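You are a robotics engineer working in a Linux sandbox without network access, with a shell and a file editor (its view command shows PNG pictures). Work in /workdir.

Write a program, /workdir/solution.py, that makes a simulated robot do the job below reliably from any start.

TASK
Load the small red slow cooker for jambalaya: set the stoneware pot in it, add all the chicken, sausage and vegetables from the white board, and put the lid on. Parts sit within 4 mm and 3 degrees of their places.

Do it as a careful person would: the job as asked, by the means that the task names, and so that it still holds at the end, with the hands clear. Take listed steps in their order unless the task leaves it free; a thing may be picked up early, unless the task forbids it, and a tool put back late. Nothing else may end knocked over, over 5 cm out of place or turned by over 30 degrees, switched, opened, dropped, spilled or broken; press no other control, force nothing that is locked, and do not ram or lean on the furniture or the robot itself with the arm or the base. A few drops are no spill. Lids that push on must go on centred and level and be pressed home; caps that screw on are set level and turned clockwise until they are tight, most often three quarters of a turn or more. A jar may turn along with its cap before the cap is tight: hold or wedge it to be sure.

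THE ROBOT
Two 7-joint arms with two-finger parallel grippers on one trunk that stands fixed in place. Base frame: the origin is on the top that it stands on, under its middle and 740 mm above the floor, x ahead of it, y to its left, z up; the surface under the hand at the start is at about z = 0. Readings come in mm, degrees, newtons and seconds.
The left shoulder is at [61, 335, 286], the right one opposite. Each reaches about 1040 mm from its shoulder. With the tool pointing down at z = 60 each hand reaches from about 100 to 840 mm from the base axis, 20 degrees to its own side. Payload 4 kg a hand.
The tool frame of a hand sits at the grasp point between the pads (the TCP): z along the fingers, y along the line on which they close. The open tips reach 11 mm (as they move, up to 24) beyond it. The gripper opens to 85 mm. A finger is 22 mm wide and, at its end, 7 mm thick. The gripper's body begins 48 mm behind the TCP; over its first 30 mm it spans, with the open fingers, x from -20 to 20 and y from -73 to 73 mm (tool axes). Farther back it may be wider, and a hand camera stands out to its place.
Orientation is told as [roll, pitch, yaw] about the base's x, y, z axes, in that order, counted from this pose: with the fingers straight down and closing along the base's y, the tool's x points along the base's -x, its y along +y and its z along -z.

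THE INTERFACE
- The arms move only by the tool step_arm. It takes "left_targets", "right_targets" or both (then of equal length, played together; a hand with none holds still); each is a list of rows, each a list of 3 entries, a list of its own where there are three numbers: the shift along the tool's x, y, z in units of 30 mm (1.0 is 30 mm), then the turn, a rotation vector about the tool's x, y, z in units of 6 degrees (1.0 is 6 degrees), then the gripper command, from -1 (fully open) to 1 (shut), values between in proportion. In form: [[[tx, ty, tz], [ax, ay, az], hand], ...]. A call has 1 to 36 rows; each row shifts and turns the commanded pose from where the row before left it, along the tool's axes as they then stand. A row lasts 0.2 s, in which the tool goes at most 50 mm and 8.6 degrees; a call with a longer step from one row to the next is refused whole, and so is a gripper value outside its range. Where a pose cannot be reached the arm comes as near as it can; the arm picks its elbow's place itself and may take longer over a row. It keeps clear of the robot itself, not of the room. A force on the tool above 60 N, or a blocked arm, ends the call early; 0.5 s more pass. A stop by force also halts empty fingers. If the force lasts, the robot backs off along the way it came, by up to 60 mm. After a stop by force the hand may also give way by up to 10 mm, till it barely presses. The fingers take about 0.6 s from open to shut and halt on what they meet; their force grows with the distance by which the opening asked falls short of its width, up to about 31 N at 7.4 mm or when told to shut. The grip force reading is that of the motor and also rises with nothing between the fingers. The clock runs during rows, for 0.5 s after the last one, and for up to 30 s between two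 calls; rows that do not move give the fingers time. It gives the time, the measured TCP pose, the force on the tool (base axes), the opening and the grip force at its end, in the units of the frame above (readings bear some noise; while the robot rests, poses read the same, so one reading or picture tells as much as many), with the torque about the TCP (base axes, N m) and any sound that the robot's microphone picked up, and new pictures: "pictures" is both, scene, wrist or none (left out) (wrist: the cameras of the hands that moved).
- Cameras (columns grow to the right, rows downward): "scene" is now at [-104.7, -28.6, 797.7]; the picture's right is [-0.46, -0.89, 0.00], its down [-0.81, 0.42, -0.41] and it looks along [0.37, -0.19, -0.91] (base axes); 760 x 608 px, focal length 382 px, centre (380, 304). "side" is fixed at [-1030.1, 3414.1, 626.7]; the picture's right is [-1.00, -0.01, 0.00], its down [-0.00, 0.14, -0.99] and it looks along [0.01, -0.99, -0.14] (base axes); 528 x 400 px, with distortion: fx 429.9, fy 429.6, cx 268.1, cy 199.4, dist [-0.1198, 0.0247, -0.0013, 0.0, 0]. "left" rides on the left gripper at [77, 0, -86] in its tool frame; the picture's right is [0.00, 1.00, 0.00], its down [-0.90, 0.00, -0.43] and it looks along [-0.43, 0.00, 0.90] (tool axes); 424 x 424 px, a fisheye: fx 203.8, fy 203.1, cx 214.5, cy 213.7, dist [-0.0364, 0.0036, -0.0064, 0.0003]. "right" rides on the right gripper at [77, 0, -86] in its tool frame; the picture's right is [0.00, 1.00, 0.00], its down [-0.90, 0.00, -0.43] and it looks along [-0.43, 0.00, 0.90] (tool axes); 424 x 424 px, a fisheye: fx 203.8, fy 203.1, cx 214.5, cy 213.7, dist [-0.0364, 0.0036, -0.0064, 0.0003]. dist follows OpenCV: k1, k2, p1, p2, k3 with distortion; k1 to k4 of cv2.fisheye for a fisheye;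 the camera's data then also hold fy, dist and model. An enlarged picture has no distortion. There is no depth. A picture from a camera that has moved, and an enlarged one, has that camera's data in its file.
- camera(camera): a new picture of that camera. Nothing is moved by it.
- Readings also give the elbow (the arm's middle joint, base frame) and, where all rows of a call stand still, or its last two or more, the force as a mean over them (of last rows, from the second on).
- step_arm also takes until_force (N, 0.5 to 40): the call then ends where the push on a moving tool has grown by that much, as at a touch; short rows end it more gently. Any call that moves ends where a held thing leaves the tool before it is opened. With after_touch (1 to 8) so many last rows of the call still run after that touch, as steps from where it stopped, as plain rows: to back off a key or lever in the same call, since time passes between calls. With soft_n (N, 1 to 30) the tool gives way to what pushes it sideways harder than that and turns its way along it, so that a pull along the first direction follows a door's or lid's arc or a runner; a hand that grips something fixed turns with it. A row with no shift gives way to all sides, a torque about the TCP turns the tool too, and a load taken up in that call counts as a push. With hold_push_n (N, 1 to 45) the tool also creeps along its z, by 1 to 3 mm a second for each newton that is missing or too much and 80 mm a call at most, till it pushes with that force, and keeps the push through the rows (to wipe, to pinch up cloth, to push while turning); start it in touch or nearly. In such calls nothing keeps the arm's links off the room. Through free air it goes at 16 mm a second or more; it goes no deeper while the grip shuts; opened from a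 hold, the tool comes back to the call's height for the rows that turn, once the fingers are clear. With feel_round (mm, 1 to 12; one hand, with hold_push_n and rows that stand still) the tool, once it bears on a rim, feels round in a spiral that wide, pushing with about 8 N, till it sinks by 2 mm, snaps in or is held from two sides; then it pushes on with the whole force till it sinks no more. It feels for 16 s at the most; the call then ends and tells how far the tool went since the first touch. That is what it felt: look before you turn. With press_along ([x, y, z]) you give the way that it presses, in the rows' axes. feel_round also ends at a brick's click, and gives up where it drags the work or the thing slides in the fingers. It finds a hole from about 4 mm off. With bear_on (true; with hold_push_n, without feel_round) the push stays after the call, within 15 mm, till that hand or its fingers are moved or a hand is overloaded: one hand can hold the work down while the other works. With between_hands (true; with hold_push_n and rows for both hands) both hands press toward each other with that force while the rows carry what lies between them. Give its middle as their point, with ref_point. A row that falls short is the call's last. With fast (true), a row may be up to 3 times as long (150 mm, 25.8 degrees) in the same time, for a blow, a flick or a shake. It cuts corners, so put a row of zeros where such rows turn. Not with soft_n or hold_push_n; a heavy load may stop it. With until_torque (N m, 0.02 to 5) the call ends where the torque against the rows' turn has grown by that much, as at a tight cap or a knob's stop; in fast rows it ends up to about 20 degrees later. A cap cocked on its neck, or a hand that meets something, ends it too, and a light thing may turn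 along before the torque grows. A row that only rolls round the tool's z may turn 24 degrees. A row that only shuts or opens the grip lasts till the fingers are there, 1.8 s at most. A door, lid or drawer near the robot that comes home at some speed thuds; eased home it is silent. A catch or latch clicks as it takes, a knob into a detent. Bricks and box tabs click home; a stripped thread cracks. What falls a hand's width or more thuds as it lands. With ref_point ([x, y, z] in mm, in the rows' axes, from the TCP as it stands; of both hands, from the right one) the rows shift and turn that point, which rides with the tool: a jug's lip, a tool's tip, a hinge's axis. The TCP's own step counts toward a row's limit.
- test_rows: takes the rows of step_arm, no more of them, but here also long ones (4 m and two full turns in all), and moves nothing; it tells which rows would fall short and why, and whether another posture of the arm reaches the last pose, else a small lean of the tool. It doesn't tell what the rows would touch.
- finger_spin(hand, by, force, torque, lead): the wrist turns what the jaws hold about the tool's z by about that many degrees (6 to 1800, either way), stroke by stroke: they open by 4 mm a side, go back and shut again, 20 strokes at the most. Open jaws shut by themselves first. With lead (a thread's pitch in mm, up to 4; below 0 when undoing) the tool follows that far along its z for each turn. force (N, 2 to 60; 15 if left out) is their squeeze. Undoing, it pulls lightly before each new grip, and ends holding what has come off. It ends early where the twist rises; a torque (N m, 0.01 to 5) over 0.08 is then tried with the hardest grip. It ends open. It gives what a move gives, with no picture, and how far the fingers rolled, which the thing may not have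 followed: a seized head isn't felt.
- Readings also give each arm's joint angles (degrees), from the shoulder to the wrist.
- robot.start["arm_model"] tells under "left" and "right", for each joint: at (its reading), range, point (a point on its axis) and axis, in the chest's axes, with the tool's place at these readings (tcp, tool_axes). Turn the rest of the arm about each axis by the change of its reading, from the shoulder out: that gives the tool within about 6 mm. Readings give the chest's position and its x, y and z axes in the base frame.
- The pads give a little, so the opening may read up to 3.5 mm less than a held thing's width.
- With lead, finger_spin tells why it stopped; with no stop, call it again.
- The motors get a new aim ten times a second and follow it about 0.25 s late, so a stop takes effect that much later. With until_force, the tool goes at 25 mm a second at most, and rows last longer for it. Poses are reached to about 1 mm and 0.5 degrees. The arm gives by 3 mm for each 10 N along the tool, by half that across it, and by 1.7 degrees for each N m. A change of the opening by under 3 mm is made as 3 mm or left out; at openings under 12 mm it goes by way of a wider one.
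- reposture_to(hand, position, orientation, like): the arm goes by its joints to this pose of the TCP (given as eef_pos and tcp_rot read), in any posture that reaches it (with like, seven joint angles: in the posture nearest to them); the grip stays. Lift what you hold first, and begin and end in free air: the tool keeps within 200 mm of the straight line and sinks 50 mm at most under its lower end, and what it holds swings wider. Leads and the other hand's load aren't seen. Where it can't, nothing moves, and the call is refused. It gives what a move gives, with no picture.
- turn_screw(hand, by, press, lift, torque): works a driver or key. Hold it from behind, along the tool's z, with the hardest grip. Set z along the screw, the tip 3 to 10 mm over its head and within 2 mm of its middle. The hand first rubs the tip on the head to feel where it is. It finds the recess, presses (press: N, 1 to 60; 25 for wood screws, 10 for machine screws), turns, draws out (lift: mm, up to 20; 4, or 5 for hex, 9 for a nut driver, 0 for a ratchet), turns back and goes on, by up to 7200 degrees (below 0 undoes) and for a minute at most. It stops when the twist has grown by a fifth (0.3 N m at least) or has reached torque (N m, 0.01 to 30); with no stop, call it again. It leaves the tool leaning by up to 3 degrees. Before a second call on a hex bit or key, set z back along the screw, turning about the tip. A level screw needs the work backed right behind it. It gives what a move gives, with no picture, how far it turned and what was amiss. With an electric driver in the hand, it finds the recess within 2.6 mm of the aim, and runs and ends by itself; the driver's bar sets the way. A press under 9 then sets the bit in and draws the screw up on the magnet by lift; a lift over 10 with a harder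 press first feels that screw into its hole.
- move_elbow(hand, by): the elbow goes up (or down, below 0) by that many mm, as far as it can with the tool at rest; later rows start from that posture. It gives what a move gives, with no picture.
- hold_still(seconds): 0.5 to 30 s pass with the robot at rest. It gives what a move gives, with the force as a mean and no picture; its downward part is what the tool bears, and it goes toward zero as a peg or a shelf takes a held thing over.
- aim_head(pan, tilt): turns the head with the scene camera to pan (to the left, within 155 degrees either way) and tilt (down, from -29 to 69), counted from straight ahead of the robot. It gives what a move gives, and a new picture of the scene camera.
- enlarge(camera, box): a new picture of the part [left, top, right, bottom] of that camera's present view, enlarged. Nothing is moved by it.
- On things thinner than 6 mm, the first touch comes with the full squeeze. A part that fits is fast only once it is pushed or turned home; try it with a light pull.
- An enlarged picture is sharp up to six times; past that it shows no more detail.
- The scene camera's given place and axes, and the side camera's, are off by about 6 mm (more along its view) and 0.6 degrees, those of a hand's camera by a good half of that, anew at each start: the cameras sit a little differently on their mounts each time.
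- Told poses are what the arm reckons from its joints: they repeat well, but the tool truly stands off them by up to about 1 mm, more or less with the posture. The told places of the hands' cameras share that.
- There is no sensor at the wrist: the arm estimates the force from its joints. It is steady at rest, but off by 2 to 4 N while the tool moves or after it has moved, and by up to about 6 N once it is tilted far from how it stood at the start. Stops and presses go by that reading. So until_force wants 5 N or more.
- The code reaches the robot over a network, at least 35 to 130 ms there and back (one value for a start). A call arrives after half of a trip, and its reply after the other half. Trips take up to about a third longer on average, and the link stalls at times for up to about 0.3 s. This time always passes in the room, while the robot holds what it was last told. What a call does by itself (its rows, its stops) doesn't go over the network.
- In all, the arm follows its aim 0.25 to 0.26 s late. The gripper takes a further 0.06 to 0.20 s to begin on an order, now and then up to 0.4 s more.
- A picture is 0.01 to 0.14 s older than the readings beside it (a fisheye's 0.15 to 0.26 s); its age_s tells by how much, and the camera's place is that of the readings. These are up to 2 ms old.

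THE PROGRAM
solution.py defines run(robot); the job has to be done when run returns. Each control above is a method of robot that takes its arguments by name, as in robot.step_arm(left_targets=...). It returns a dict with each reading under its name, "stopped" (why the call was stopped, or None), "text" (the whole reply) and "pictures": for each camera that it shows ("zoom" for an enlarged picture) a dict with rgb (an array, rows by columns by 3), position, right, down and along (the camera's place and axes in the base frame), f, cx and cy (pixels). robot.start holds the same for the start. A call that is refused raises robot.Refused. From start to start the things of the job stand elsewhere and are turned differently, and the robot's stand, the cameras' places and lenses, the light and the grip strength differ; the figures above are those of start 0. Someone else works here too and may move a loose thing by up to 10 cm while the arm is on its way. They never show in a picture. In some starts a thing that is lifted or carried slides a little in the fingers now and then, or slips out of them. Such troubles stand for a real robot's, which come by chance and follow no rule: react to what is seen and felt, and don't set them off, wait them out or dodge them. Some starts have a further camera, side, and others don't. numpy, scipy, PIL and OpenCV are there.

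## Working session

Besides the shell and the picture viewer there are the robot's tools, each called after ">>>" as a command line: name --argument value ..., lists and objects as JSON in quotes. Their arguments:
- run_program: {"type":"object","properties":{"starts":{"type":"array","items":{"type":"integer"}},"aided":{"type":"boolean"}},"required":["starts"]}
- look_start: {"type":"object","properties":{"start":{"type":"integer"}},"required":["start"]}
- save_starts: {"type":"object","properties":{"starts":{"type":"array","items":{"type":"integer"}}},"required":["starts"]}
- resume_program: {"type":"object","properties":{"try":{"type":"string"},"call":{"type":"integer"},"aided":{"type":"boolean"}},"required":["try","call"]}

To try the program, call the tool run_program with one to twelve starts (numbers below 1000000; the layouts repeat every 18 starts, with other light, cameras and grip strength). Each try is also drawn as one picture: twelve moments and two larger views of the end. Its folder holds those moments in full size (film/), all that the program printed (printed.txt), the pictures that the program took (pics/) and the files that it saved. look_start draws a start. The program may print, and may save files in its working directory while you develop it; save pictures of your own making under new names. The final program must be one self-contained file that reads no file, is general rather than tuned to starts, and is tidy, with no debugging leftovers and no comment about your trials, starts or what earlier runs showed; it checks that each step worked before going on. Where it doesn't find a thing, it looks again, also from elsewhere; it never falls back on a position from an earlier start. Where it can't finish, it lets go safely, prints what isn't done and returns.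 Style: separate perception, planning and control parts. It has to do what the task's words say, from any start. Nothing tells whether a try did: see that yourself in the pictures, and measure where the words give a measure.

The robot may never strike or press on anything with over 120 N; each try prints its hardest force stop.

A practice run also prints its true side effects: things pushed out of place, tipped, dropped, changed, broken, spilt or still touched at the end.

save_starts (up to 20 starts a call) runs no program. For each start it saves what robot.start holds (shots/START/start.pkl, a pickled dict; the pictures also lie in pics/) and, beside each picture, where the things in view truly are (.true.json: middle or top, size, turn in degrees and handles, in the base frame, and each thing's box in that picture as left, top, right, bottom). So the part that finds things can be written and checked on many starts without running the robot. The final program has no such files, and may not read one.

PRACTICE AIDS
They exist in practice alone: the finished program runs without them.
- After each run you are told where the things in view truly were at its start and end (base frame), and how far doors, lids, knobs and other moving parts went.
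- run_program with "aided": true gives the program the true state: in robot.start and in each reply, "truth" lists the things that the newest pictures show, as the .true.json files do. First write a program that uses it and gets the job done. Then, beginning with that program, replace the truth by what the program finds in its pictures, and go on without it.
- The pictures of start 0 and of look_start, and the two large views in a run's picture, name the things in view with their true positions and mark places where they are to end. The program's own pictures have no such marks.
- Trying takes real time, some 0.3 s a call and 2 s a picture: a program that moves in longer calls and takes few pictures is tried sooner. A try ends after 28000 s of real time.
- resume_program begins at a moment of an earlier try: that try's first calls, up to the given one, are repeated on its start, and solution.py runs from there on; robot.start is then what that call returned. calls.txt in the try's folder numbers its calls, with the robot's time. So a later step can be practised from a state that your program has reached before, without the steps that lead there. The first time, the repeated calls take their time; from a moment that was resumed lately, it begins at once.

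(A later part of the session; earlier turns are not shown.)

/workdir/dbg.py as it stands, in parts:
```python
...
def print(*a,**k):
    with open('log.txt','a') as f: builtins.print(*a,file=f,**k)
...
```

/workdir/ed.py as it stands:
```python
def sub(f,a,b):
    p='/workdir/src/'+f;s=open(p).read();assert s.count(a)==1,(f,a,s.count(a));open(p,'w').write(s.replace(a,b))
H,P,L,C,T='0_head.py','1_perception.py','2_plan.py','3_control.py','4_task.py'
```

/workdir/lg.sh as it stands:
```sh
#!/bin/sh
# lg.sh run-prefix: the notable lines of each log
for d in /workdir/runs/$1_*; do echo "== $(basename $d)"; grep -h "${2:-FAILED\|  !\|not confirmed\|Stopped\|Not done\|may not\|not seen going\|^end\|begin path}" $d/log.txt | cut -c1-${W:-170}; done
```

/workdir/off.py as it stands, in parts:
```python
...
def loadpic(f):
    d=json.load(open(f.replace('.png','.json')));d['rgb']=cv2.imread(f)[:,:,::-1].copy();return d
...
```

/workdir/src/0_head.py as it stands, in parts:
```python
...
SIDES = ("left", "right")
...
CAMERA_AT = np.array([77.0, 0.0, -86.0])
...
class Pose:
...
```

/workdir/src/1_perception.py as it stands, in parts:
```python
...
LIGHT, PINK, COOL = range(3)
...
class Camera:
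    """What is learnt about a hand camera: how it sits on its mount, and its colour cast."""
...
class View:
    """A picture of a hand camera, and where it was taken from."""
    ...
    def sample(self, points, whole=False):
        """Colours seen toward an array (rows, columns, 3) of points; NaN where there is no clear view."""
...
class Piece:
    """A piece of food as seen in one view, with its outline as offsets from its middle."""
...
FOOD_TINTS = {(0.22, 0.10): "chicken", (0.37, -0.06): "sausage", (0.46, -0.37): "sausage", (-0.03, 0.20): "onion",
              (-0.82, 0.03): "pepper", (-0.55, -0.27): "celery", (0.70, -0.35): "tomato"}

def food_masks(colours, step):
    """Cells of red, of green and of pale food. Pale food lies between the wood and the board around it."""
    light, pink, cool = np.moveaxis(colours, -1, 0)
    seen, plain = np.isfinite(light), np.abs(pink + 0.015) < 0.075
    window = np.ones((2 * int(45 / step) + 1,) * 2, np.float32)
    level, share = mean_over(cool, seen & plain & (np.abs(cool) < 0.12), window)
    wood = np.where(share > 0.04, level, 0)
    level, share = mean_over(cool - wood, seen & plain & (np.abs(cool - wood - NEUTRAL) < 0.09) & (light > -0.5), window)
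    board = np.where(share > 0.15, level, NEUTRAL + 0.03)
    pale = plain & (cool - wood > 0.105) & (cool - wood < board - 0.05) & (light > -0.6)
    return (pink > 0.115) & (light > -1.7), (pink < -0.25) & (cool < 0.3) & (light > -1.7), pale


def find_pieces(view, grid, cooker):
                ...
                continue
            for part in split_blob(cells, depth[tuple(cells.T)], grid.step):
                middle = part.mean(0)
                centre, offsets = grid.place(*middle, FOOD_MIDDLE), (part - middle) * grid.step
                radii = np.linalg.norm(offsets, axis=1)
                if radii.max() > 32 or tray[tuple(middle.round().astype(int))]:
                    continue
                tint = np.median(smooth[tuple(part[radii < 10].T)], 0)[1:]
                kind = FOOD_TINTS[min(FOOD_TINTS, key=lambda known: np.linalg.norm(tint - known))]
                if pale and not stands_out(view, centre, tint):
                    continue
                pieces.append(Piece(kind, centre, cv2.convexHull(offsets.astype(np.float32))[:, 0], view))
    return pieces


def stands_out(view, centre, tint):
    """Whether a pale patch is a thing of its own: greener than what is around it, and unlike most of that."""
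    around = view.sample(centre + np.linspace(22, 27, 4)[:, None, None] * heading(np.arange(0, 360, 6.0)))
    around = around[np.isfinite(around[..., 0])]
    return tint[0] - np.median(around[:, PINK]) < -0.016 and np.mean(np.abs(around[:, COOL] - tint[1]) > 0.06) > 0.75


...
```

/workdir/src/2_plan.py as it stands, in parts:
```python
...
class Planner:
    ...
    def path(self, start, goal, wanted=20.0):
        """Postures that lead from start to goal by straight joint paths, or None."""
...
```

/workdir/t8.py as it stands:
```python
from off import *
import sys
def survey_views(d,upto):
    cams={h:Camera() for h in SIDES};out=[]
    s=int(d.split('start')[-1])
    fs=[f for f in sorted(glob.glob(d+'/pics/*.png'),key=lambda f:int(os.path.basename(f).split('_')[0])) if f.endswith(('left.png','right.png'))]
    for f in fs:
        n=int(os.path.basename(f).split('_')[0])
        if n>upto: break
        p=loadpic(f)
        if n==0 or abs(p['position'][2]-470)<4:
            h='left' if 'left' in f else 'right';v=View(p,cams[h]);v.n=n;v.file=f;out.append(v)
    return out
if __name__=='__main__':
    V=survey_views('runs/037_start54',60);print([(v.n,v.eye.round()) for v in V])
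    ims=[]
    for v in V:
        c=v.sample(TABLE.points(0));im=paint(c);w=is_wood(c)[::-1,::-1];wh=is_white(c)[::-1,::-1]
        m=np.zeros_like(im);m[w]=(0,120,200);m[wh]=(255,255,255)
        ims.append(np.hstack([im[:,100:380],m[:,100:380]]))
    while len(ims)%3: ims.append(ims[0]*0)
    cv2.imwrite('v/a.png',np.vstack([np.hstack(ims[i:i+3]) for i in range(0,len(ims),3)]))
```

```bash
cd /workdir; W=170 ./lg.sh 039; grep -h "^align\|^lid on" runs/039*/log.txt; grep -n "SURVEY\|^    [0-9]* [a-z]*(\|^piece\|not conf\|FAILED\|begin path\|centred" runs/039_start124/log.txt | cut -c1-260
```

```text
== 039_start106
FAILED put_in the pot is not where it was seen
FAILED piece the piece has slipped from the fingers
end 1019.1 ['chicken', 'chicken', 'sausage', 'sausage', 'sausage', 'onion', 'pepper', 'celery', 'celery', 'tomato', 'tomato']
== 039_start107
    ! 96 step_arm stopped in row 2 (right hand): the held thing left the tool; the commanded pose is now the measured one
  begin path 1 score -2.1 None r 350.9 [123.2, -173.1, 102.0] [0.0, -30.2, -89.8] err [0.6 0.3] F [-0.6, -1.3, -0.5] M [-0.07, -0.19, 0.04] w 49.9 q [ 77  28  -2 129   8 
end 1002.6 ['chicken', 'chicken', 'sausage', 'sausage', 'sausage', 'onion', 'pepper', 'celery', 'celery', 'tomato', 'tomato']
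== 039_start124
FAILED put_in the pot is not where it was seen
FAILED put_in the pot is not where it was seen
FAILED put_in the pot is not where it was seen
    ! 279 step_arm stopped in row 2 (right hand): the held thing left the tool; the commanded pose is now the measured one
    ! 285 step_arm stopped in row 7 (right hand): the held thing left the tool; the commanded pose is now the measured one
FAILED piece the piece has slipped from the fingers
  not confirmed None
    ! 741 step_arm stopped in row 5 (right hand): the held thing left the tool; the commanded pose is now the measured one
FAILED put_on the lid has slipped from the fingers
end 1282.5 ['chicken', 'chicken', 'sausage', 'sausage', 'sausage', 'onion', 'pepper', 'celery', 'celery', 'tomato', 'tomato']
== 039_start66
FAILED piece the piece is not gripped
  not confirmed None
end 1012.1 ['chicken', 'chicken', 'sausage', 'sausage', 'sausage', 'onion', 'pepper', 'celery', 'celery', 'tomato', 'tomato']
== 039_start69
FAILED piece the piece is not gripped
  not confirmed None
  not confirmed None
  not confirmed None
  not confirmed None
end 1022.7 ['chicken', 'chicken', 'sausage', 'sausage', 'sausage', 'onion', 'pepper', 'celery', 'celery', 'tomato', 'tomato']
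== 039_start79
  begin path 0 score 2.9 None r 720.8 [129.3, -100.8, 106.1] [0.0, -24.2, -89.9] err [1.  0.2] F [0.7, 0.3, 1.7] M [0.21, 0.2, 0.38] w 49.9 q [ 51  35 -39 119  25  61 -17
FAILED piece the piece has slipped from the fingers
  not confirmed None
1 piece(s) of the recipe were not seen going in, and none is left on the table.
    ! 607 step_arm heard: thud
end 1031.1 ['chicken', 'chicken', 'sausage', 'sausage', 'sausage', 'onion', 'pepper', 'celery', 'celery', 'tomato']
align 0.2 -0.0
lid on [ 0.9  1.4 -4.5]
align 0.3 -0.2
lid on [ 1.1  0.1 -4.5]
align 0.8 2.2
align 1.0 0.1
lid on [ 0.8 -0.3 -4.5]
align 0.8 -3.0
align 0.6 0.3
lid on [ 0.3  0.8 -4.5]
align 0.1 2.5
align 1.5 0.3
lid on [ 0.  -0.9 -4.5]
align 0.5 -1.2
lid on [-0.6  0.6 -4.5]
1:SURVEY t 49.9 (745.0, -550.0) leaf [array([545., 180., 545., 600.]), array([ 550., -490.,  550.,  -70.])] ('cooker', array([234.7, -99.3,   0. ])) ('pot', array([ 340.2, -409.8,    0. ])) ('lid', array([541.8,  60. ,   0. ]))
2:    11 celery(223,286) celery(235,79) chicken(255,339) chicken(120,135) onion(474,235) pepper(444,-206) sausage(88,217) sausage(286,97) sausage(305,333) tomato(422,217) tomato(482,312)
11:FAILED put_in the pot is not where it was seen
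12:SURVEY t 130.6 (745.0, -550.0) leaf [array([545., 180., 545., 600.]), array([ 550., -490.,  550.,  -70.])] ('cooker', array([ 235.6, -100.9,    0. ])) ('pot', array([ 343. , -413.7,    0. ])) ('lid', array([541.8,  60. ,   0. ]))
13:    11 celery(234,78) celery(223,285) chicken(254,339) chicken(121,135) onion(476,235) pepper(447,-212) sausage(280,99) sausage(306,334) sausage(88,217) tomato(482,312) tomato(422,217)
22:FAILED put_in the pot is not where it was seen
23:SURVEY t 215.8 (745.0, -550.0) leaf [array([545., 180., 545., 600.]), array([ 550., -490.,  550.,  -70.])] ('cooker', array([ 235.5, -101.1,    0. ])) ('pot', array([ 343. , -413.8,    0. ])) ('lid', array([541.8,  60. ,   0. ]))
24:    11 celery(224,286) celery(235,79) chicken(256,338) chicken(121,135) onion(475,235) pepper(447,-213) sausage(310,333) sausage(88,217) sausage(285,95) tomato(483,312) tomato(422,217)
33:FAILED put_in the pot is not where it was seen
34:SURVEY t 299.7 (745.0, -550.0) leaf [array([545., 180., 545., 600.]), array([ 550., -490.,  550.,  -70.])] ('cooker', array([ 235.6, -101. ,    0. ])) ('pot', array([ 343.2, -413.7,    0. ])) ('lid', array([541.8,  60. ,   0. ]))
35:    11 celery(235,79) celery(223,286) chicken(253,338) chicken(120,135) onion(475,235) pepper(447,-211) sausage(280,98) sausage(306,334) sausage(88,217) tomato(482,312) tomato(422,217)
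62:piece chicken [120.4 135.2  15. ] right tries 0 t 400.6
71:piece chicken [252.8 337.7  15. ] right tries 0 t 450.9
81:FAILED piece the piece has slipped from the fingers
82:piece chicken [254.9 338.3  15. ] right tries 1 t 478.3
83:  not confirmed None
84:piece chicken [279.5 348.9  15. ] right tries 0 t 484.1
94:piece sausage [280.2  97.9  15. ] right tries 0 t 558.5
103:piece sausage [ 89.3 218.6  15. ] right tries 0 t 620.8
114:piece sausage [310.9 334.7  15. ] right tries 0 t 694.4
126:piece onion [474.9 235.3  15. ] right tries 0 t 747.4
135:piece pepper [ 447.3 -211.2   15. ] right tries 0 t 796.1
145:piece celery [233.7  86.   15. ] right tries 0 t 855.2
154:piece celery [231.2 294.1  15. ] right tries 0 t 888.5
163:piece tomato [430.2 209.9  15. ] right tries 0 t 952.7
176:piece tomato [482.8 308.9  15. ] right tries 0 t 1034.4
187:SURVEY t 1160.2 (745.0, -550.0) leaf [array([545., 180., 545., 600.]), array([ 550., -490.,  550.,  -70.])] ('cooker', array([ 235.7, -101.1,    0. ])) ('pot', array([ 236.5, -100.5,   36. ])) ('lid', array([541.8,  60. ,   0. ]))
196:FAILED put_on the lid has slipped from the fingers
197:SURVEY t 1236.0 (745.0, -545.0) leaf [array([545., 180., 545., 600.]), array([ 550., -490.,  550.,  -70.])] ('cooker', array([ 235.7, -101.1,    0. ])) ('pot', array([ 236.4, -100.5,   36. ])) ('lid', array([542.7,  58.9,   0. ]))
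```

```bash
cd /workdir && sed -n 3,11p runs/039_start124/log.txt | cut -c1-200; sed -n 36,86p runs/039_start124/log.txt | cut -c1-200;  sed -n 188,215p runs/039_start124/log.txt | cut -c1-200; echo; sed -n 3,24p runs/039_start106/log.txt | cut -c1-200; echo; sed -n 3,32p runs/039_start107/log.txt | cut -c1-200
```

```text
  calib 4 [1.76, 1.82, -2.72, -0.21, 0.22, -0.09, 235.55, -100.89] [0.35, 0.34, 0.43, 0.32]
  yaw 96.0 [0.4 0.8]
  cooker [ 235.6 -100.9    0. ] 96.6 TRUE small red slow cooker err [-0.4  0.1] z [0.0, 118.0] yaw 97.0 tilt 0 yawerr -0.4
  pot circle (0.71, array([ 343. , -413.7,   92.5]), 108.1)
  yaw 168.0 [-0.1  0.1]
  pot [ 343.  -413.7    0. ] 168.0 TRUE black stoneware pot err [ 0.  -0.7] z [0.0, 96.0] yaw 168.0 tilt 0 yawerr 0.0
pot plan 11.3 aside 86
  stands (0.19, array([-7.3,  2.4, 92.5]), 109.3)
FAILED put_in the pot is not where it was seen
  calib 4 [1.98, 1.95, -2.54, -0.16, 0.15, -0.06, 235.74, -101.12] [0.26, 0.45, 0.45, 0.33]
  yaw 96.0 [0.4 0.7]
  cooker [ 235.7 -101.1    0. ] 96.5 TRUE small red slow cooker err [-0.2 -0.1] z [0.0, 118.0] yaw 97.0 tilt 0 yawerr -0.5
  pot circle (0.74, array([ 343.3, -413.5,   92.5]), 108.2)
  yaw 168.0 [-0.1  0.1]
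  pot [ 343.3 -413.5    0. ] 168.0 TRUE black stoneware pot err [ 0.3 -0.5] z [0.0, 96.0] yaw 168.0 tilt 0 yawerr 0.0
pot plan 12.2 aside -78
  feel 0.0 None [ 0.7 -1.3  0.6]
pot grip 31.6 r 342.2 [343.5, -327.3, 62.8] [23.4, -0.1, 180.0] err [0.9 1.6] F [1.6, 1.1, 0.1] M [0.98, -0.05, 0.02] w 18.9 q [ 43  32  26 132  18  27 -37]
   carry 18.9 [ 1.  -0.9 -9.5]
   carry 18.9 [  0.8  -0.5 -11.1]
   carry 18.9 [  0.7  -1.4 -10.3]
   carry 18.9 [ 0.2 -0.5 -8.9]
   carry 18.9 [ 0.2 -0.7 -8.8]
   carry 18.9 [ 1.2 -1.7 -8.3]
pot over r 355.1 [316.9, -73.9, 212.8] [25.1, 0.1, 108.6] err [0.7 0.2] F [1.2, -1.7, -8.3] M [0.58, -0.94, 0.0] w 18.9 q [ 58  32  32  90 -20  88 -93]
  feel 10.5 stopped in row 21 (right hand): the force on the tool changed by as mu [-0.3 -1.1 -6. ]
  pot circle (0.83, array([ 236.2, -100.4,  128.5]), 108.4)
  yaw 98.0 [0.8 0.7]
  pot [ 236.2 -100.4   36. ] 98.8 TRUE black stoneware pot err [0.2 0.6] z [36.0, 132.0] yaw 99.0 tilt 0 yawerr -0.2
align 0.8 2.2
  feel 0.0 None [-0.4 -1.2  1.7]
  pot circle (0.84, array([ 236.5, -100.5,  128.5]), 108.4)
  yaw 98.0 [-1.4 -1.3]
  pot [ 236.5 -100.5   36. ] 96.6 TRUE black stoneware pot err [ 0.5 -0.5] z [36.0, 132.0] yaw 97.0 tilt 0 yawerr -0.4
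align 1.0 0.1
piece chicken [120.4 135.2  15. ] right tries 0 t 400.6
  grasp [120.3 134.8  15. ] slant 0 score 11.1 width 28 tcp [120.4 135.3  26.4] lean 0
  piece [120.3 134.8  15. ] None TRUE chicken piece err [-0.7 -0.2] z [0.0, 25.0] yaw 172.0 tilt 0
  feel 0.0 None [ 0.3 -1.   0.9]
   pinch 28.5 28.9 2.0
   deep 24.4 27.5 12.1
  stands (0.39, array([ 1.4, -1.4, 92.5]), 108.5)
  feel 0.0 None [ 2.1 -0.6  1. ]
  drop [-44.    0.   57.3] score 24.4 contents 31 w 27.5 12.3
piece chicken [252.8 337.7  15. ] right tries 0 t 450.9
  grasp [254.9 338.3  15. ] slant 1 score 6.9 width 30 tcp [254.5 338.1  26.4] lean 0
  piece [254.9 338.3  15. ] None TRUE chicken piece err [0.9 0.3] z [-2.0, 34.0] yaw -53.0 tilt 17
  feel 0.0 None [ 1.5 -1.3  3.4]
   pinch 34.9 35.6 1.1
    ! 279 step_arm stopped in row 2 (right hand): the held thing left the tool; the commanded pose is now the measured one
   deep 31.1 30.8 0.4
   pinch 30.0 30.8 1.8
   deep 26.3 29.7 11.8
    ! 285 step_arm stopped in row 7 (right hand): the held thing left the tool; the commanded pose is now the measured one
FAILED piece the piece has slipped from the fingers
piece chicken [254.9 338.3  15. ] right tries 1 t 478.3
  not confirmed None
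piece chicken [279.5 348.9  15. ] right tries 0 t 484.1
  grasp [280.2 348.1  15. ] slant 0 score 3.7 width 29 tcp [279.8 345.4  39.7] lean 10
  piece [280.2 348.1  15. ] None TRUE chicken piece err [1.2 0.1] z [-2.0, 35.0] yaw -17.0 tilt 66
    0
  pot circle (0.85, array([ 236.4, -100.5,  128.5]), 108.5)
  yaw 98.0 [-1.4 -1.3]
  pot [ 236.4 -100.5   36. ] 96.6 TRUE black stoneware pot err [ 0.4 -0.5] z [36.0, 132.0] yaw 97.0 tilt 0 yawerr -0.4
  lid [542.7  58.9   0. ] None TRUE small glass lid err [ 0.7 -0.1] z [0.0, 51.0] yaw -82.0 tilt 0
  stands (0.71, array([-1.1, -0.1,  3. ]), 97.2)
  feel 0.0 None [ 1.5 -2.   2.5]
    ! 741 step_arm stopped in row 5 (right hand): the held thing left the tool; the commanded pose is now the measured one
FAILED put_on the lid has slipped from the fingers
SURVEY t 1236.0 (745.0, -545.0) leaf [array([545., 180., 545., 600.]), array([ 550., -490.,  550.,  -70.])] ('cooker', array([ 235.7, -101.1,    0. ])) ('pot', array([ 236.4, -100.5,   36. ])) ('lid',
    0
  pot circle (0.85, array([ 236.2, -100.6,  128.5]), 108.5)
  yaw 98.0 [-1.4 -1.2]
  pot [ 236.2 -100.6   36. ] 96.7 TRUE black stoneware pot err [ 0.2 -0.6] z [36.0, 132.0] yaw 97.0 tilt 0 yawerr -0.3
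  lid [543.7  59.1   0. ] None TRUE small glass lid err [ 0.7 -0.9] z [0.0, 51.0] yaw -82.0 tilt 0
  stands (0.72, array([-0.8,  0.6,  3. ]), 97.3)
  feel 0.0 None [ 0.9 -1.1  2.3]
  in hand (array([ 0.1, -0.8, 31. ]), 0.5222222222222223, 91.63113306513354)
  feel 5.1 stopped in row 13 (right hand): the force on the tool changed by as mu [ 1.  -0.8 -1.9]
  lid [ 237.1 -100.7  124. ] None TRUE small glass lid err [0.1 0.3] z [124.0, 175.0] yaw -82.0 tilt 0
lid on [ 0.8 -0.3 -4.5]
The cooker is loaded.
end 1282.5 ['chicken', 'chicken', 'sausage', 'sausage', 'sausage', 'onion', 'pepper', 'celery', 'celery', 'tomato', 'tomato']

  calib 4 [-0.15, 0.17, -5.45, 0.1, 0.17, -0.02, 235.18, -100.42] [0.31, 0.4, 0.36, 0.22]
  yaw 96.0 [0.5 0.8]
  cooker [ 235.2 -100.4   -0. ] 96.7 TRUE small red slow cooker err [-0.8  0.6] z [0.0, 118.0] yaw 97.0 tilt 0 yawerr -0.3
  pot circle (0.69, array([ 343.3, -412.9,   92.5]), 108.1)
  yaw 168.0 [-0.1  0. ]
  pot [ 343.3 -412.9    0. ] 168.0 TRUE black stoneware pot err [0.3 0.1] z [0.0, 96.0] yaw 168.0 tilt 0 yawerr -0.0
pot plan 12.2 aside -86
  stands (0.1, array([-1.9,  2.6, 92.5]), 107.9)
FAILED put_in the pot is not where it was seen
SURVEY t 124.2 (745.0, -545.0) leaf [array([550., 180., 550., 600.]), array([ 550., -490.,  550.,  -70.])] ('cooker', array([ 235.2, -100.4,   -0. ])) ('pot', array([ 361.3, -343.4,    0. ])) ('lid', 
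    11 celery(230,78) celery(219,281) chicken(250,336) chicken(117,134) onion(471,232) pepper(447,-210) sausage(278,98) sausage(305,331) sausage(86,216) tomato(478,308) tomato(418,215)
  calib 4 [-0.1, 0.09, -5.51, 0.08, 0.19, -0.08, 235.11, -100.53] [0.34, 0.29, 0.35, 0.23]
  yaw 96.0 [0.5 0.7]
  cooker [ 235.1 -100.5   -0. ] 96.6 TRUE small red slow cooker err [-0.8  0.5] z [0.0, 118.0] yaw 97.0 tilt 0 yawerr -0.4
  pot circle (0.82, array([ 361.1, -342.9,   92.5]), 108.1)
  yaw 170.0 [-1.1 -0.9]
  pot [ 361.1 -342.9    0. ] 169.0 TRUE black stoneware pot err [0.1 0.1] z [0.0, 96.0] yaw 169.0 tilt 0 yawerr -0.0
pot plan 12.8 aside 54
  stands (0.34, array([ 1. , -2.4, 92.5]), 110.7)
  feel 0.0 None [-1.6 -0.5  2.6]
pot grip 29.6 r 169.3 [424.6, -283.5, 62.5] [-23.4, 0.0, -46.9] err [1.5 1.6] F [-1.2, 1.2, 3.0] M [0.82, -0.87, 0.07] w 18.6 q [ 15  42  -1 101  13  59 108]
   carry 18.6 [-1.4 -0.6 -7.1]

  calib 4 [-3.95, 2.07, -3.68, -0.1, -0.2, 0.17, 233.85, -583.59] [0.43, 0.48, 0.53, 0.38]
  yaw 10.0 [-0.9 -0.6]
  cooker [ 233.8 -583.6   -0. ] 9.2 TRUE small red slow cooker err [0.1 0.5] z [0.0, 118.0] yaw -171.0 tilt 0 yawerr 0.2
  pot circle (0.76, array([ 304.2, -910.8,   92.5]), 107.8)
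  yaw 146.0 [-1.6 -1.3]
  pot [ 304.2 -910.8    0. ] 144.5 TRUE black stoneware pot err [0.2 0.2] z [0.0, 96.0] yaw 144.0 tilt 0 yawerr 0.5
pot plan 10.5 aside 38
  stands (0.34, array([-0.8,  1.5, 92.5]), 109.0)
  feel 0.0 None [-1.2 -2.2  0. ]
pot grip 27.8 r 101.5 [215.9, -915.0, 62.9] [-23.2, 0.1, 92.4] err [2.7 1.8] F [-3.8, 0.5, 0.2] M [0.13, 0.58, 0.21] w 19.2 q [ 77 -57 151  74   1  52  -2]
   carry 19.2 [ -0.8  -2.3 -10.3]
   carry 19.2 [-2.2 -1.8 -9.2]
   carry 19.2 [-0.8  0.2 -8.9]
   carry 19.2 [ 1.  -0.8 -7. ]
   carry 19.2 [-0.9 -0.7 -8.3]
   carry 19.2 [-1.9 -3.2 -9.8]
pot over r 115.5 [174.8, -646.6, 212.8] [-24.9, 0.2, 137.1] err [1.  0.3] F [-1.9, -3.2, -9.8] M [-0.16, -0.01, 0.14] w 19.2 q [ 58 -28 134 105  -1  69  35]
  stands (0.34, array([ -0.5,   0. , 116.5]), 114.0)
  feel 11.2 stopped in row 21 (right hand): the force on the tool changed by as mu [ 0.1  0.3 -7.6]
  pot circle (0.81, array([ 233.6, -583.5,  128.5]), 108.0)
  yaw 10.0 [-0.9 -1.1]
  pot [ 233.6 -583.5   36. ] 9.0 TRUE black stoneware pot err [0.6 0.5] z [36.0, 132.0] yaw -171.0 tilt 0 yawerr -0.0
align 0.3 -0.2
piece chicken [ 299.5 -339.5   15. ] right tries 0 t 146.2
  grasp [ 299.9 -333.8   15. ] slant 2 score 8.0 width 29 tcp [ 302.6 -335.1   36.1] lean 12
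  piece [ 299.9 -333.8   15. ] None TRUE chicken piece err [1.9 1.2] z [8.0, 33.0] yaw 14.0 tilt 0
  feel 0.0 None [-0.8 -1.1  0.9]
   pinch 32.2 32.9 1.7
    ! 96 step_arm stopped in row 2 (right hand): the held thing left the tool; the commanded pose is now the measured one
   deep 28.4 28.8 1.0
```

```bash
cd /workdir && tail -42 runs/039_start79/log.txt | cut -c1-200; echo; grep -n "SURVEY\|^    [0-9]* [a-z]*(\|^piece\|not conf\|FAILED\|begin path\|centred" runs/039_start69/log.txt | cut -c1-260; grep -h "stands" runs/03[6-9]*/log.txt | awk '{print $2}' | tr -d '(,' | sort -n | head -30 | tr '\n' ' '
```

```text
  feel 0.0 None [0.  1.  0.5]
  drop [38.1 22.  67.9] score 19.5 contents 236 w 30.7 6.5
piece tomato [ 125.2 -140.    15. ] right tries 0 t 706.6
  begin path 0 score 2.9 None r 720.8 [129.3, -100.8, 106.1] [0.0, -24.2, -89.9] err [1.  0.2] F [0.7, 0.3, 1.7] M [0.21, 0.2, 0.38] w 49.9 q [ 51  35 -39 119  25  61 -17]
  grasp [ 130. -141.   15.] slant 1 score 2.9 width 32 tcp [ 130.2 -135.8   28.8] lean 24
  piece [ 130. -141.   15.] None TRUE tomato chunk err [ 0. -0.] z [0.0, 21.0] yaw -179.0 tilt 0
  feel 0.0 None [0.7 1.2 1.9]
   pinch 29.5 29.6 1.0
   pinch 29.1 29.6 1.6
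   deep 29.1 29.6 1.9
  stands (0.28, array([ 3.3, -2.9, 92.5]), 108.0)
  feel 0.0 None [-0.2  0.3  1.4]
  drop [ 0.  44.  63.4] score 21.3 contents 263 w 29.6 1.8
piece tomato [502.4 149.6  15. ] right tries 0 t 782.1
  grasp [503.5 150.   15. ] slant 0 score 11.0 width 30 tcp [503.4 149.9  26.4] lean 0
  piece [503.5 150.   15. ] None TRUE tomato chunk err [-0.5  0. ] z [0.0, 21.0] yaw -42.0 tilt 0
  feel 0.0 None [-0.2  1.1 -0.2]
   pinch 26.7 27.3 0.8
   deep 26.7 27.3 0.6
FAILED piece the piece has slipped from the fingers
piece tomato [503.5 150.   15. ] right tries 1 t 835.2
  not confirmed None
SURVEY t 884.2 (750.0, -645.0) leaf [array([560.,  80., 560., 500.]), array([ 496., -608.,  554., -192.])] ('cooker', array([ 348.1, -189.2,    0. ])) ('pot', array([ 347.7, -188.9,   36. ])) ('lid', 
    0
SURVEY t 934.6 (745.0, -640.0) leaf [array([560.,  85., 560., 505.]), array([ 496., -608.,  554., -192.])] ('cooker', array([ 348.1, -189.2,    0. ])) ('pot', array([ 347.7, -188.9,   36. ])) ('lid', 
    0
SURVEY t 984.3 (745.0, -645.0) leaf [array([560.,  85., 560., 505.]), array([ 496., -608.,  554., -192.])] ('cooker', array([ 348.1, -189.2,    0. ])) ('pot', array([ 347.7, -188.9,   36. ])) ('lid', 
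    0
1 piece(s) of the recipe were not seen going in, and none is left on the table.
  pot circle (0.81, array([ 347.7, -189. ,  128.5]), 107.9)
  yaw 90.0 [-1.2 -1.3]
  pot [ 347.7 -189.    36. ] 88.8 TRUE black stoneware pot err [ 0.7 -0. ] z [36.0, 132.0] yaw 89.0 tilt 0 yawerr -0.2
  lid [539.2 -55.9   0. ] None TRUE small glass lid err [0.2 1.1] z [0.0, 51.0] yaw -92.0 tilt 0
    ! 607 step_arm heard: thud
  stands (0.54, array([ 0.4, -0.4,  3. ]), 96.9)
  feel 0.0 None [-1.   0.   1.5]
  in hand (array([ 1.1,  0.9, 31. ]), 0.5277777777777778, 91.42103135059324)
  feel 5.1 stopped in row 13 (right hand): the force on the tool changed by as mu [-0.3  0.3 -0.6]
  lid [ 347.1 -188.2  124. ] None TRUE small glass lid err [0.1 0.8] z [124.0, 175.0] yaw -92.0 tilt 0
lid on [-0.6  0.6 -4.5]
The cooker is loaded.
end 1031.1 ['chicken', 'chicken', 'sausage', 'sausage', 'sausage', 'onion', 'pepper', 'celery', 'celery', 'tomato']

1:SURVEY t 56.0 (735.0, -645.0) leaf [array([540.,  70., 540., 490.]), array([ 550., -570.,  550., -150.])] ('cooker', array([ 347.4, -189.6,    0. ])) ('pot', array([ 342.4, -518.7,    0. ])) ('lid', array([525. , -24.6,   0. ]))
2:    11 celery(124,-59) celery(408,102) chicken(277,243) chicken(307,65) onion(235,80) pepper(202,268) sausage(488,188) sausage(87,102) sausage(143,96) tomato(414,220) tomato(474,118)
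31:piece chicken [306.7  65.5  15. ] right tries 0 t 154.7
41:piece chicken [277.2 243.4  15. ] right tries 0 t 213.7
51:piece sausage [143.1  95.6  15. ] right tries 0 t 260.9
61:piece sausage [ 87.3 102.5  15. ] right tries 0 t 324.2
71:piece sausage [487.8 187.9  15. ] right tries 0 t 387.7
75:FAILED piece the piece is not gripped
76:piece sausage [489.7 192.1  15. ] right tries 1 t 474.1
77:  not confirmed None
78:piece sausage [431.3 164.6  15. ] right tries 0 t 477.8
87:piece onion [242.   79.7  15. ] right tries 0 t 539.4
97:piece pepper [207.5 269.7  15. ] right tries 0 t 597.3
106:piece celery [124.2 -59.4  15. ] right tries 0 t 663.7
115:piece celery [410.1 103.9  15. ] right tries 0 t 721.9
127:piece tomato [474.8 120.   15. ] right tries 0 t 779.1
136:piece tomato [415.2 218.8  15. ] right tries 0 t 846.7
145:SURVEY t 959.0 (735.0, -645.0) leaf [array([540.,  75., 540., 495.]), array([ 555., -570.,  555., -150.])] ('cooker', array([ 347.8, -190.2,    0. ])) ('pot', array([ 348.7, -191.3,   36. ])) ('lid', array([525. , -24.6,   0. ]))
146:    3 sausage(322,-71) sausage(381,-75) sausage(345,-69)
147:piece sausage [380.8 -74.7  15. ] right tries 0 t 959.0
148:  not confirmed None
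149:piece sausage [321.8 -70.9  15. ] right tries 0 t 968.2
150:  not confirmed None
151:piece sausage [345.4 -68.6  15. ] right tries 1 t 979.7
152:  not confirmed None
0.08 0.1 0.11 0.19 0.19 0.2 0.21 0.22 0.23 0.24 0.25 0.26 0.26 0.26 0.27 0.27 0.27 0.27 0.28 0.28 0.28 0.28 0.28 0.28 0.28 0.28 0.29 0.29 0.29 0.29 
```

```bash
cd /workdir && ls runs/039_start79/pics/*.png | sort -t/ -k4 -n | tail -36 | xargs -n1 basename | tr '\n' ' '; python - <<'E'
import cv2,glob,os,numpy as np
fs=sorted(glob.glob('/workdir/runs/039_start79/pics/*right.png'),key=lambda f:int(os.path.basename(f).split('_')[0]))
fs=[f for f in fs if int(os.path.basename(f).split('_')[0])>440]
fs=fs[:4]+fs[-8:]
ims=[]
for f in fs:
    i=cv2.imread(f);cv2.putText(i,os.path.basename(f),(5,20),0,.7,(0,255,255),2);ims.append(i)
cv2.imwrite('/workdir/v/a.png',np.vstack([np.hstack(ims[i:i+4]) for i in range(0,12,4)]))
E
```

```text
489_right.png 522_right.png 530_right.png 535_right.png 566_right.png 571_left.png 574_left.png 577_left.png 580_left.png 584_right.png 587_right.png 591_right.png 594_right.png 598_left.png 601_left.png 604_left.png 607_left.png 611_right.png 614_right.png 617_right.png 621_right.png 624_right.png 627_right.png 633_left.png 636_left.png 639_left.png 642_left.png 648_right.png 652_right.png 655_right.png 658_right.png 661_right.png 664_right.png 668_right.png 674_right.png 681_right.png 
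```

View /workdir/v/a.png

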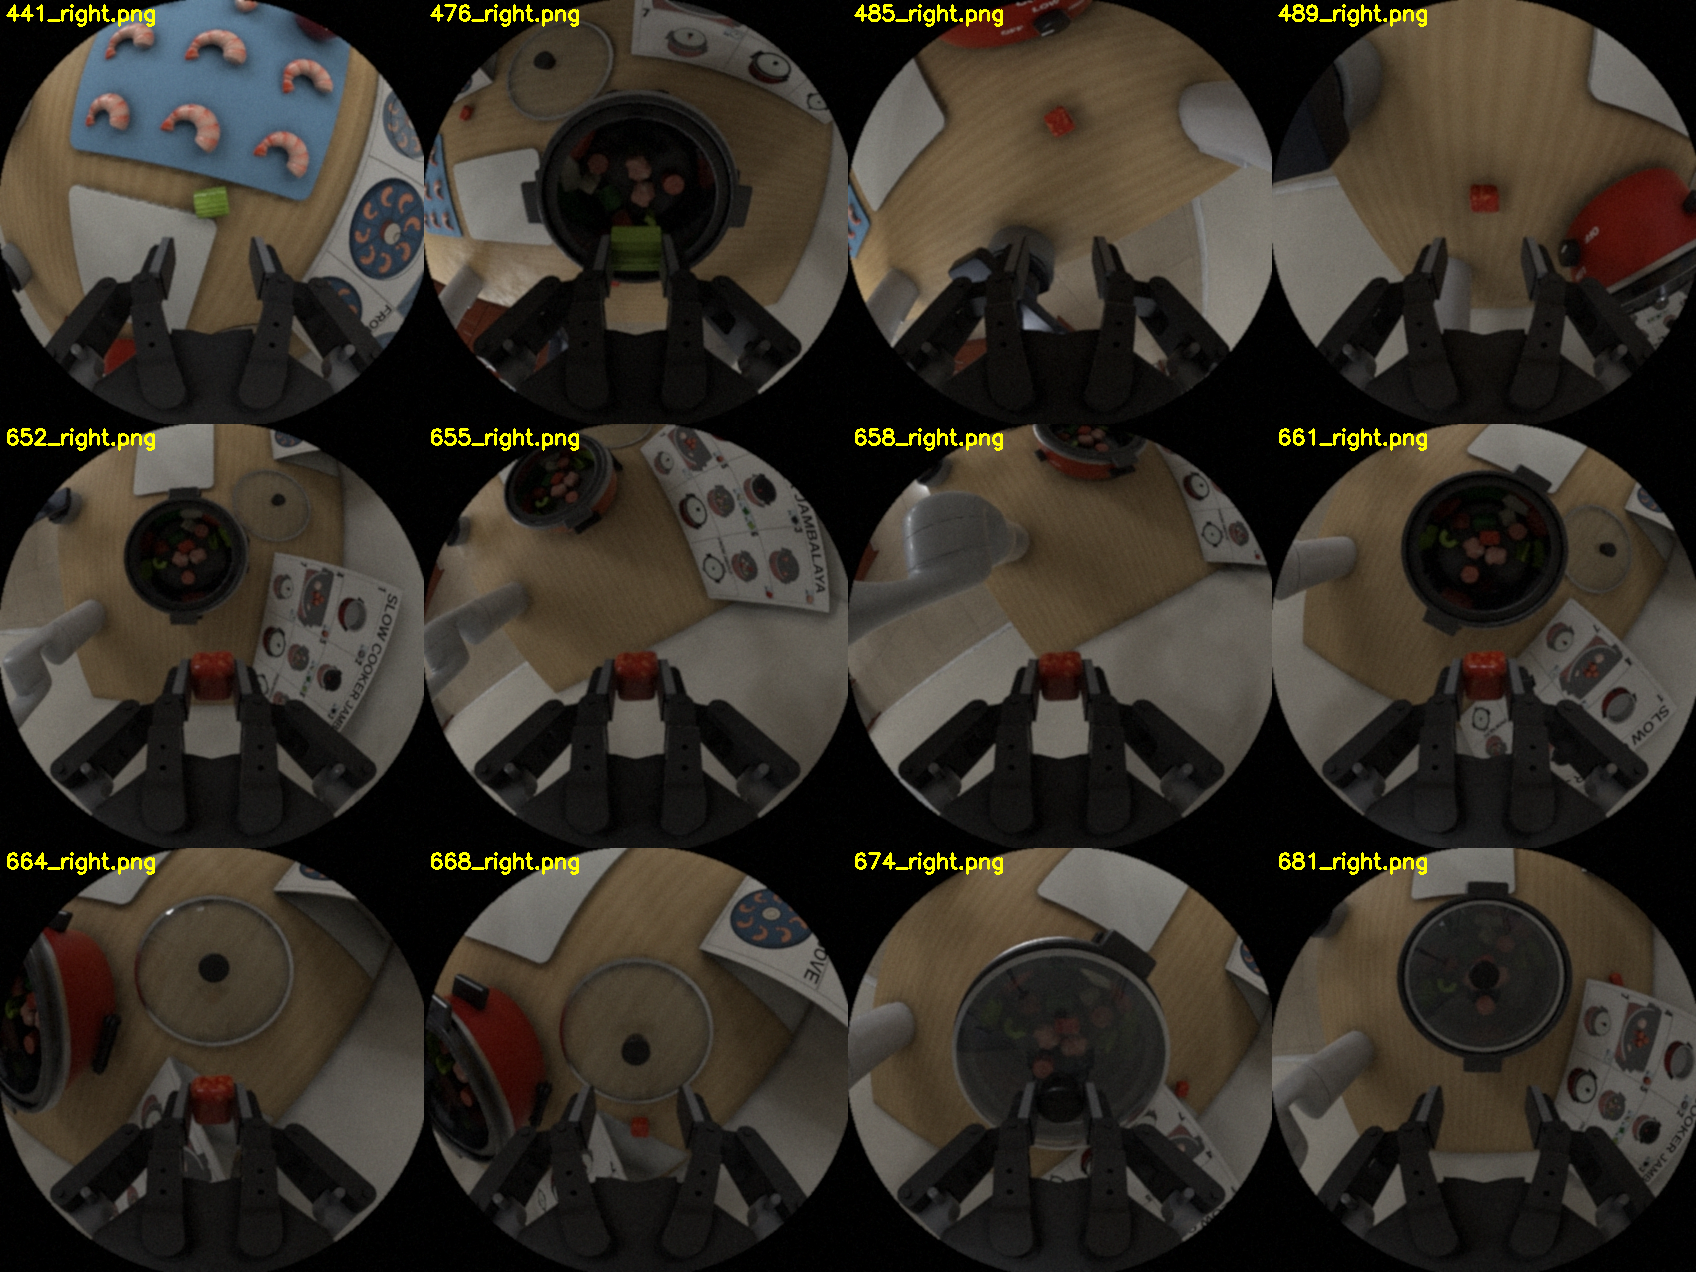

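```bash
cd /workdir && python - <<'E'
from ed import *
sub(P,'''def food_masks(colours, step):''','''def kind_of(tint):
    return FOOD_TINTS[min(FOOD_TINTS, key=lambda known: np.linalg.norm(tint - known))]


def kind_in_fingers(view, tool):
    """The kind of red or green food that shows between the finger tips of the hand at this pose, or None."""
    y, z = np.meshgrid(np.linspace(-6, 6, 7), np.linspace(10, 22, 7))
    colours = view.sample(tool.p + y[..., None] * tool.R[:, 1] + z[..., None] * tool.R[:, 2], whole=True)
    tint = np.median(colours, (0, 1))[1:]
    return kind_of(tint) if abs(tint[0]) > 0.15 else None


def food_masks(colours, step):''')
sub(P,'''                kind = FOOD_TINTS[min(FOOD_TINTS, key=lambda known: np.linalg.norm(tint - known))]
                if pale and not stands_out(view, centre, tint):
                    continue
                pieces.append(Piece(kind, centre,''','''                if pale and not stands_out(view, centre, tint):
                    continue
                pieces.append(Piece(kind_of(tint), centre,''')
E
cat > t14.py <<'E'
from t8 import *
import collections
CR=np.array([[0,1,0],[-.903,0,-.43],[-.43,0,.903]]).T
ims=[]
for d in sorted(glob.glob('runs/03[7-9]_*')):
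    cams={h:Camera() for h in SIDES};out=[];oth=collections.Counter()
    fs=[f for f in sorted(glob.glob(d+'/pics/*.png'),key=lambda f:int(os.path.basename(f).split('_')[0])) if f.endswith(('left.png','right.png'))]
    for f in fs:
        v=View(loadpic(f),cams['left' if 'left' in f else 'right']);R=v.told.R@CR.T;tool=Pose(v.told.p-R@CAMERA_AT,R)
        k=kind_in_fingers(v,tool)
        if abs(tool.p[2]-225)<2.5 and R[2,2]<-.99: out.append(str(k)[:3])
        else: oth[k]+=1
    print(d[5:],' '.join(out),dict(oth),flush=True)
E
python t14.py
```

```text
037_start54 chi chi sau sau sau Non pep cel cel tom tom tom {None: 106, 'onion': 1, 'sausage': 2, 'tomato': 2}
037_start55 chi chi sau chi oni Non pep cel cel tom tom {None: 54, 'onion': 1}
037_start57 chi chi sau sau sau Non pep cel cel tom tom {None: 71, 'onion': 1, 'chicken': 1, 'sausage': 1}
037_start58 chi chi sau sau sau Non pep cel cel tom tom {None: 62, 'onion': 1}
037_start59 chi chi chi sau chi Non oni cel cel sau sau {None: 57, 'onion': 3, 'tomato': 2}
037_start74 Non chi chi sau chi Non pep Non cel tom tom {None: 73, 'chicken': 1, 'onion': 2, 'sausage': 1}
038_start54 chi chi sau sau sau Non pep cel cel tom tom {None: 56, 'onion': 1, 'celery': 1}
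038_start60 chi chi sau sau sau Non pep cel cel tom tom {None: 50, 'onion': 2, 'tomato': 2, 'celery': 1}
038_start61 chi chi sau sau Non pep cel cel Non sau tom {None: 72, 'onion': 1, 'chicken': 1}
038_start62 chi chi sau sau sau Non oni cel cel tom tom {None: 77, 'onion': 2, 'tomato': 1, 'celery': 1, 'chicken': 1, 'sausage': 1}
038_start63 chi chi sau sau chi Non pep cel cel tom cel tom {None: 93, 'onion': 2, 'celery': 1}
038_start64 chi chi sau sau sau Non pep cel cel tom tom {None: 57, 'onion': 3, 'celery': 1}
039_start106 chi chi sau sau sau Non pep cel cel tom tom {None: 70, 'tomato': 1}
039_start107 chi chi sau sau Non Non oni Non cel chi tom {None: 60, 'chicken': 1}
039_start124 chi chi sau chi sau Non pep cel cel tom tom {None: 105, 'onion': 3, 'tomato': 1, 'sausage': 1}
039_start66 chi chi chi sau sau pep cel cel tom tom {None: 58}
039_start69 chi chi chi sau chi Non pep cel cel tom tom {None: 60, 'onion': 1, 'sausage': 1}
039_start79 chi chi sau sau Non Non pep cel cel chi {None: 56, 'tomato': 17, 'onion': 1}
```

```bash
cd /workdir && cat > t14.py <<'E'
from t8 import *
CR=np.array([[0,1,0],[-.903,0,-.43],[-.43,0,.903]]).T
ims=[]
def share(view,tool):
    y,z=np.meshgrid(np.linspace(-7,7,8),np.linspace(4,22,10))
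    c=view.sample(tool.p+y[...,None]*tool.R[:,1]+z[...,None]*tool.R[:,2],whole=True)
    return np.mean((np.abs(c[...,PINK])>0.17)&(c[...,LIGHT]>-2))
for d in sorted(glob.glob('runs/03[6-9]_*')):
    cams={h:Camera() for h in SIDES};out=[];oth=[]
    fs=[f for f in sorted(glob.glob(d+'/pics/*.png'),key=lambda f:int(os.path.basename(f).split('_')[0])) if f.endswith(('left.png','right.png'))]
    for f in fs:
        p=loadpic(f);v=View(p,cams['left' if 'left' in f else 'right']);R=v.told.R@CR.T;tool=Pose(v.told.p-R@CAMERA_AT,R)
        if abs(tool.p[2]-225)<2.5 and R[2,2]<-.99:
            k=share(v,tool);out.append(k);im=p['rgb'][205:305,165:265,::-1].copy();cv2.putText(im,f'{k:.1f}',(2,95),0,.5,(0,255,255),1);ims.append(im)
        elif tool.p[2]<125: oth.append(share(v,tool))
    print(d[5:],np.array(out),np.sort(oth)[-3:],flush=True)
ims=ims[:252]
while len(ims)%18: ims.append(ims[0]*0)
cv2.imwrite('v/a.png',np.vstack([np.hstack(ims[i:i+18]) for i in range(0,len(ims),18)]))
E
python t14.py
```

```text
036_start11 [1.  0.9 1.  1.  1.  0.  0.9 1.  1.  1.  1. ] [0.  0.  0.5]
036_start13 [1.  0.6 1.  1.  1.  0.  0.9 0.3 1.  1.  0.9] [0.  0.5 0.5]
036_start14 [0.7 0.9 1.  0.9 0.9 0.  0.8 1.  1.  1.  1. ] [0. 0. 0.]
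036_start56 [0.1 0.8 1.  1.  1.  0.  0.7 0.4 0.9 1.  1. ] [0. 0. 0.]
037_start54 [0.7 1.  1.  1.  1.  0.  0.8 1.  1.  1.  1.  1. ] [0.  0.  0.3]
037_start55 [0.8 0.6 1.  1.  0.4 0.  0.8 1.  1.  1.  1. ] [0.  0.  0.2]
037_start57 [0.7 0.9 1.  1.  1.  0.  0.9 1.  1.  1.  1. ] [0.  0.2 0.5]
037_start58 [1.  1.  1.  1.  0.9 0.  0.9 0.9 1.  1.  1. ] [0.  0.  0.1]
037_start59 [1.  0.9 1.  1.  1.  0.  0.9 1.  0.9 0.6 1. ] [0. 0. 0.]
037_start74 [0.2 1.  1.  1.  1.  0.  0.9 0.6 1.  1.  1. ] [0. 0. 0.]
038_start54 [0.6 0.9 1.  1.  1.  0.  0.9 1.  1.  1.  1. ] [0.  0.  0.3]
038_start60 [0.8 0.7 1.  1.  1.  0.  0.8 1.  1.  1.  1. ] [0.1 0.5 0.8]
038_start61 [0.9 0.5 1.  1.  0.  1.  1.  1.  0.5 1.  1. ] [0.  0.1 0.1]
038_start62 [0.8 1.  1.  1.  1.  0.  1.  1.  1.  1.  1. ] [0.  0.  0.4]
038_start63 [1.  1.  1.  1.  1.  0.  0.9 1.  1.  1.  0.8 1. ] [0.  0.  0.1]
038_start64 [0.9 1.  0.9 0.9 0.9 0.  0.8 1.  1.  1.  1. ] [0.1 0.2 0.7]
039_start106 [1.  0.9 1.  1.  1.  0.  1.  1.  1.  1.  1. ] [0.2 0.3 0.9]
039_start107 [0.9 0.9 1.  0.9 0.1 0.  0.8 0.4 1.  0.8 0.9] [0.  0.  0.1]
039_start124 [0.6 0.7 1.  0.8 1.  0.  0.9 1.  1.  1.  1. ] [0.  0.2 0.5]
039_start66 [1.  0.8 1.  1.  1.  0.6 1.  1.  1.  1. ] [0. 0. 0.]
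039_start69 [0.8 0.9 1.  1.  1.  0.  1.  1.  0.8 1.  1. ] [0.  0.1 0.5]
039_start79 [1.  0.6 1.  0.9 0.3 0.  1.  0.8 1.  0.7] [0. 0. 0.]
```

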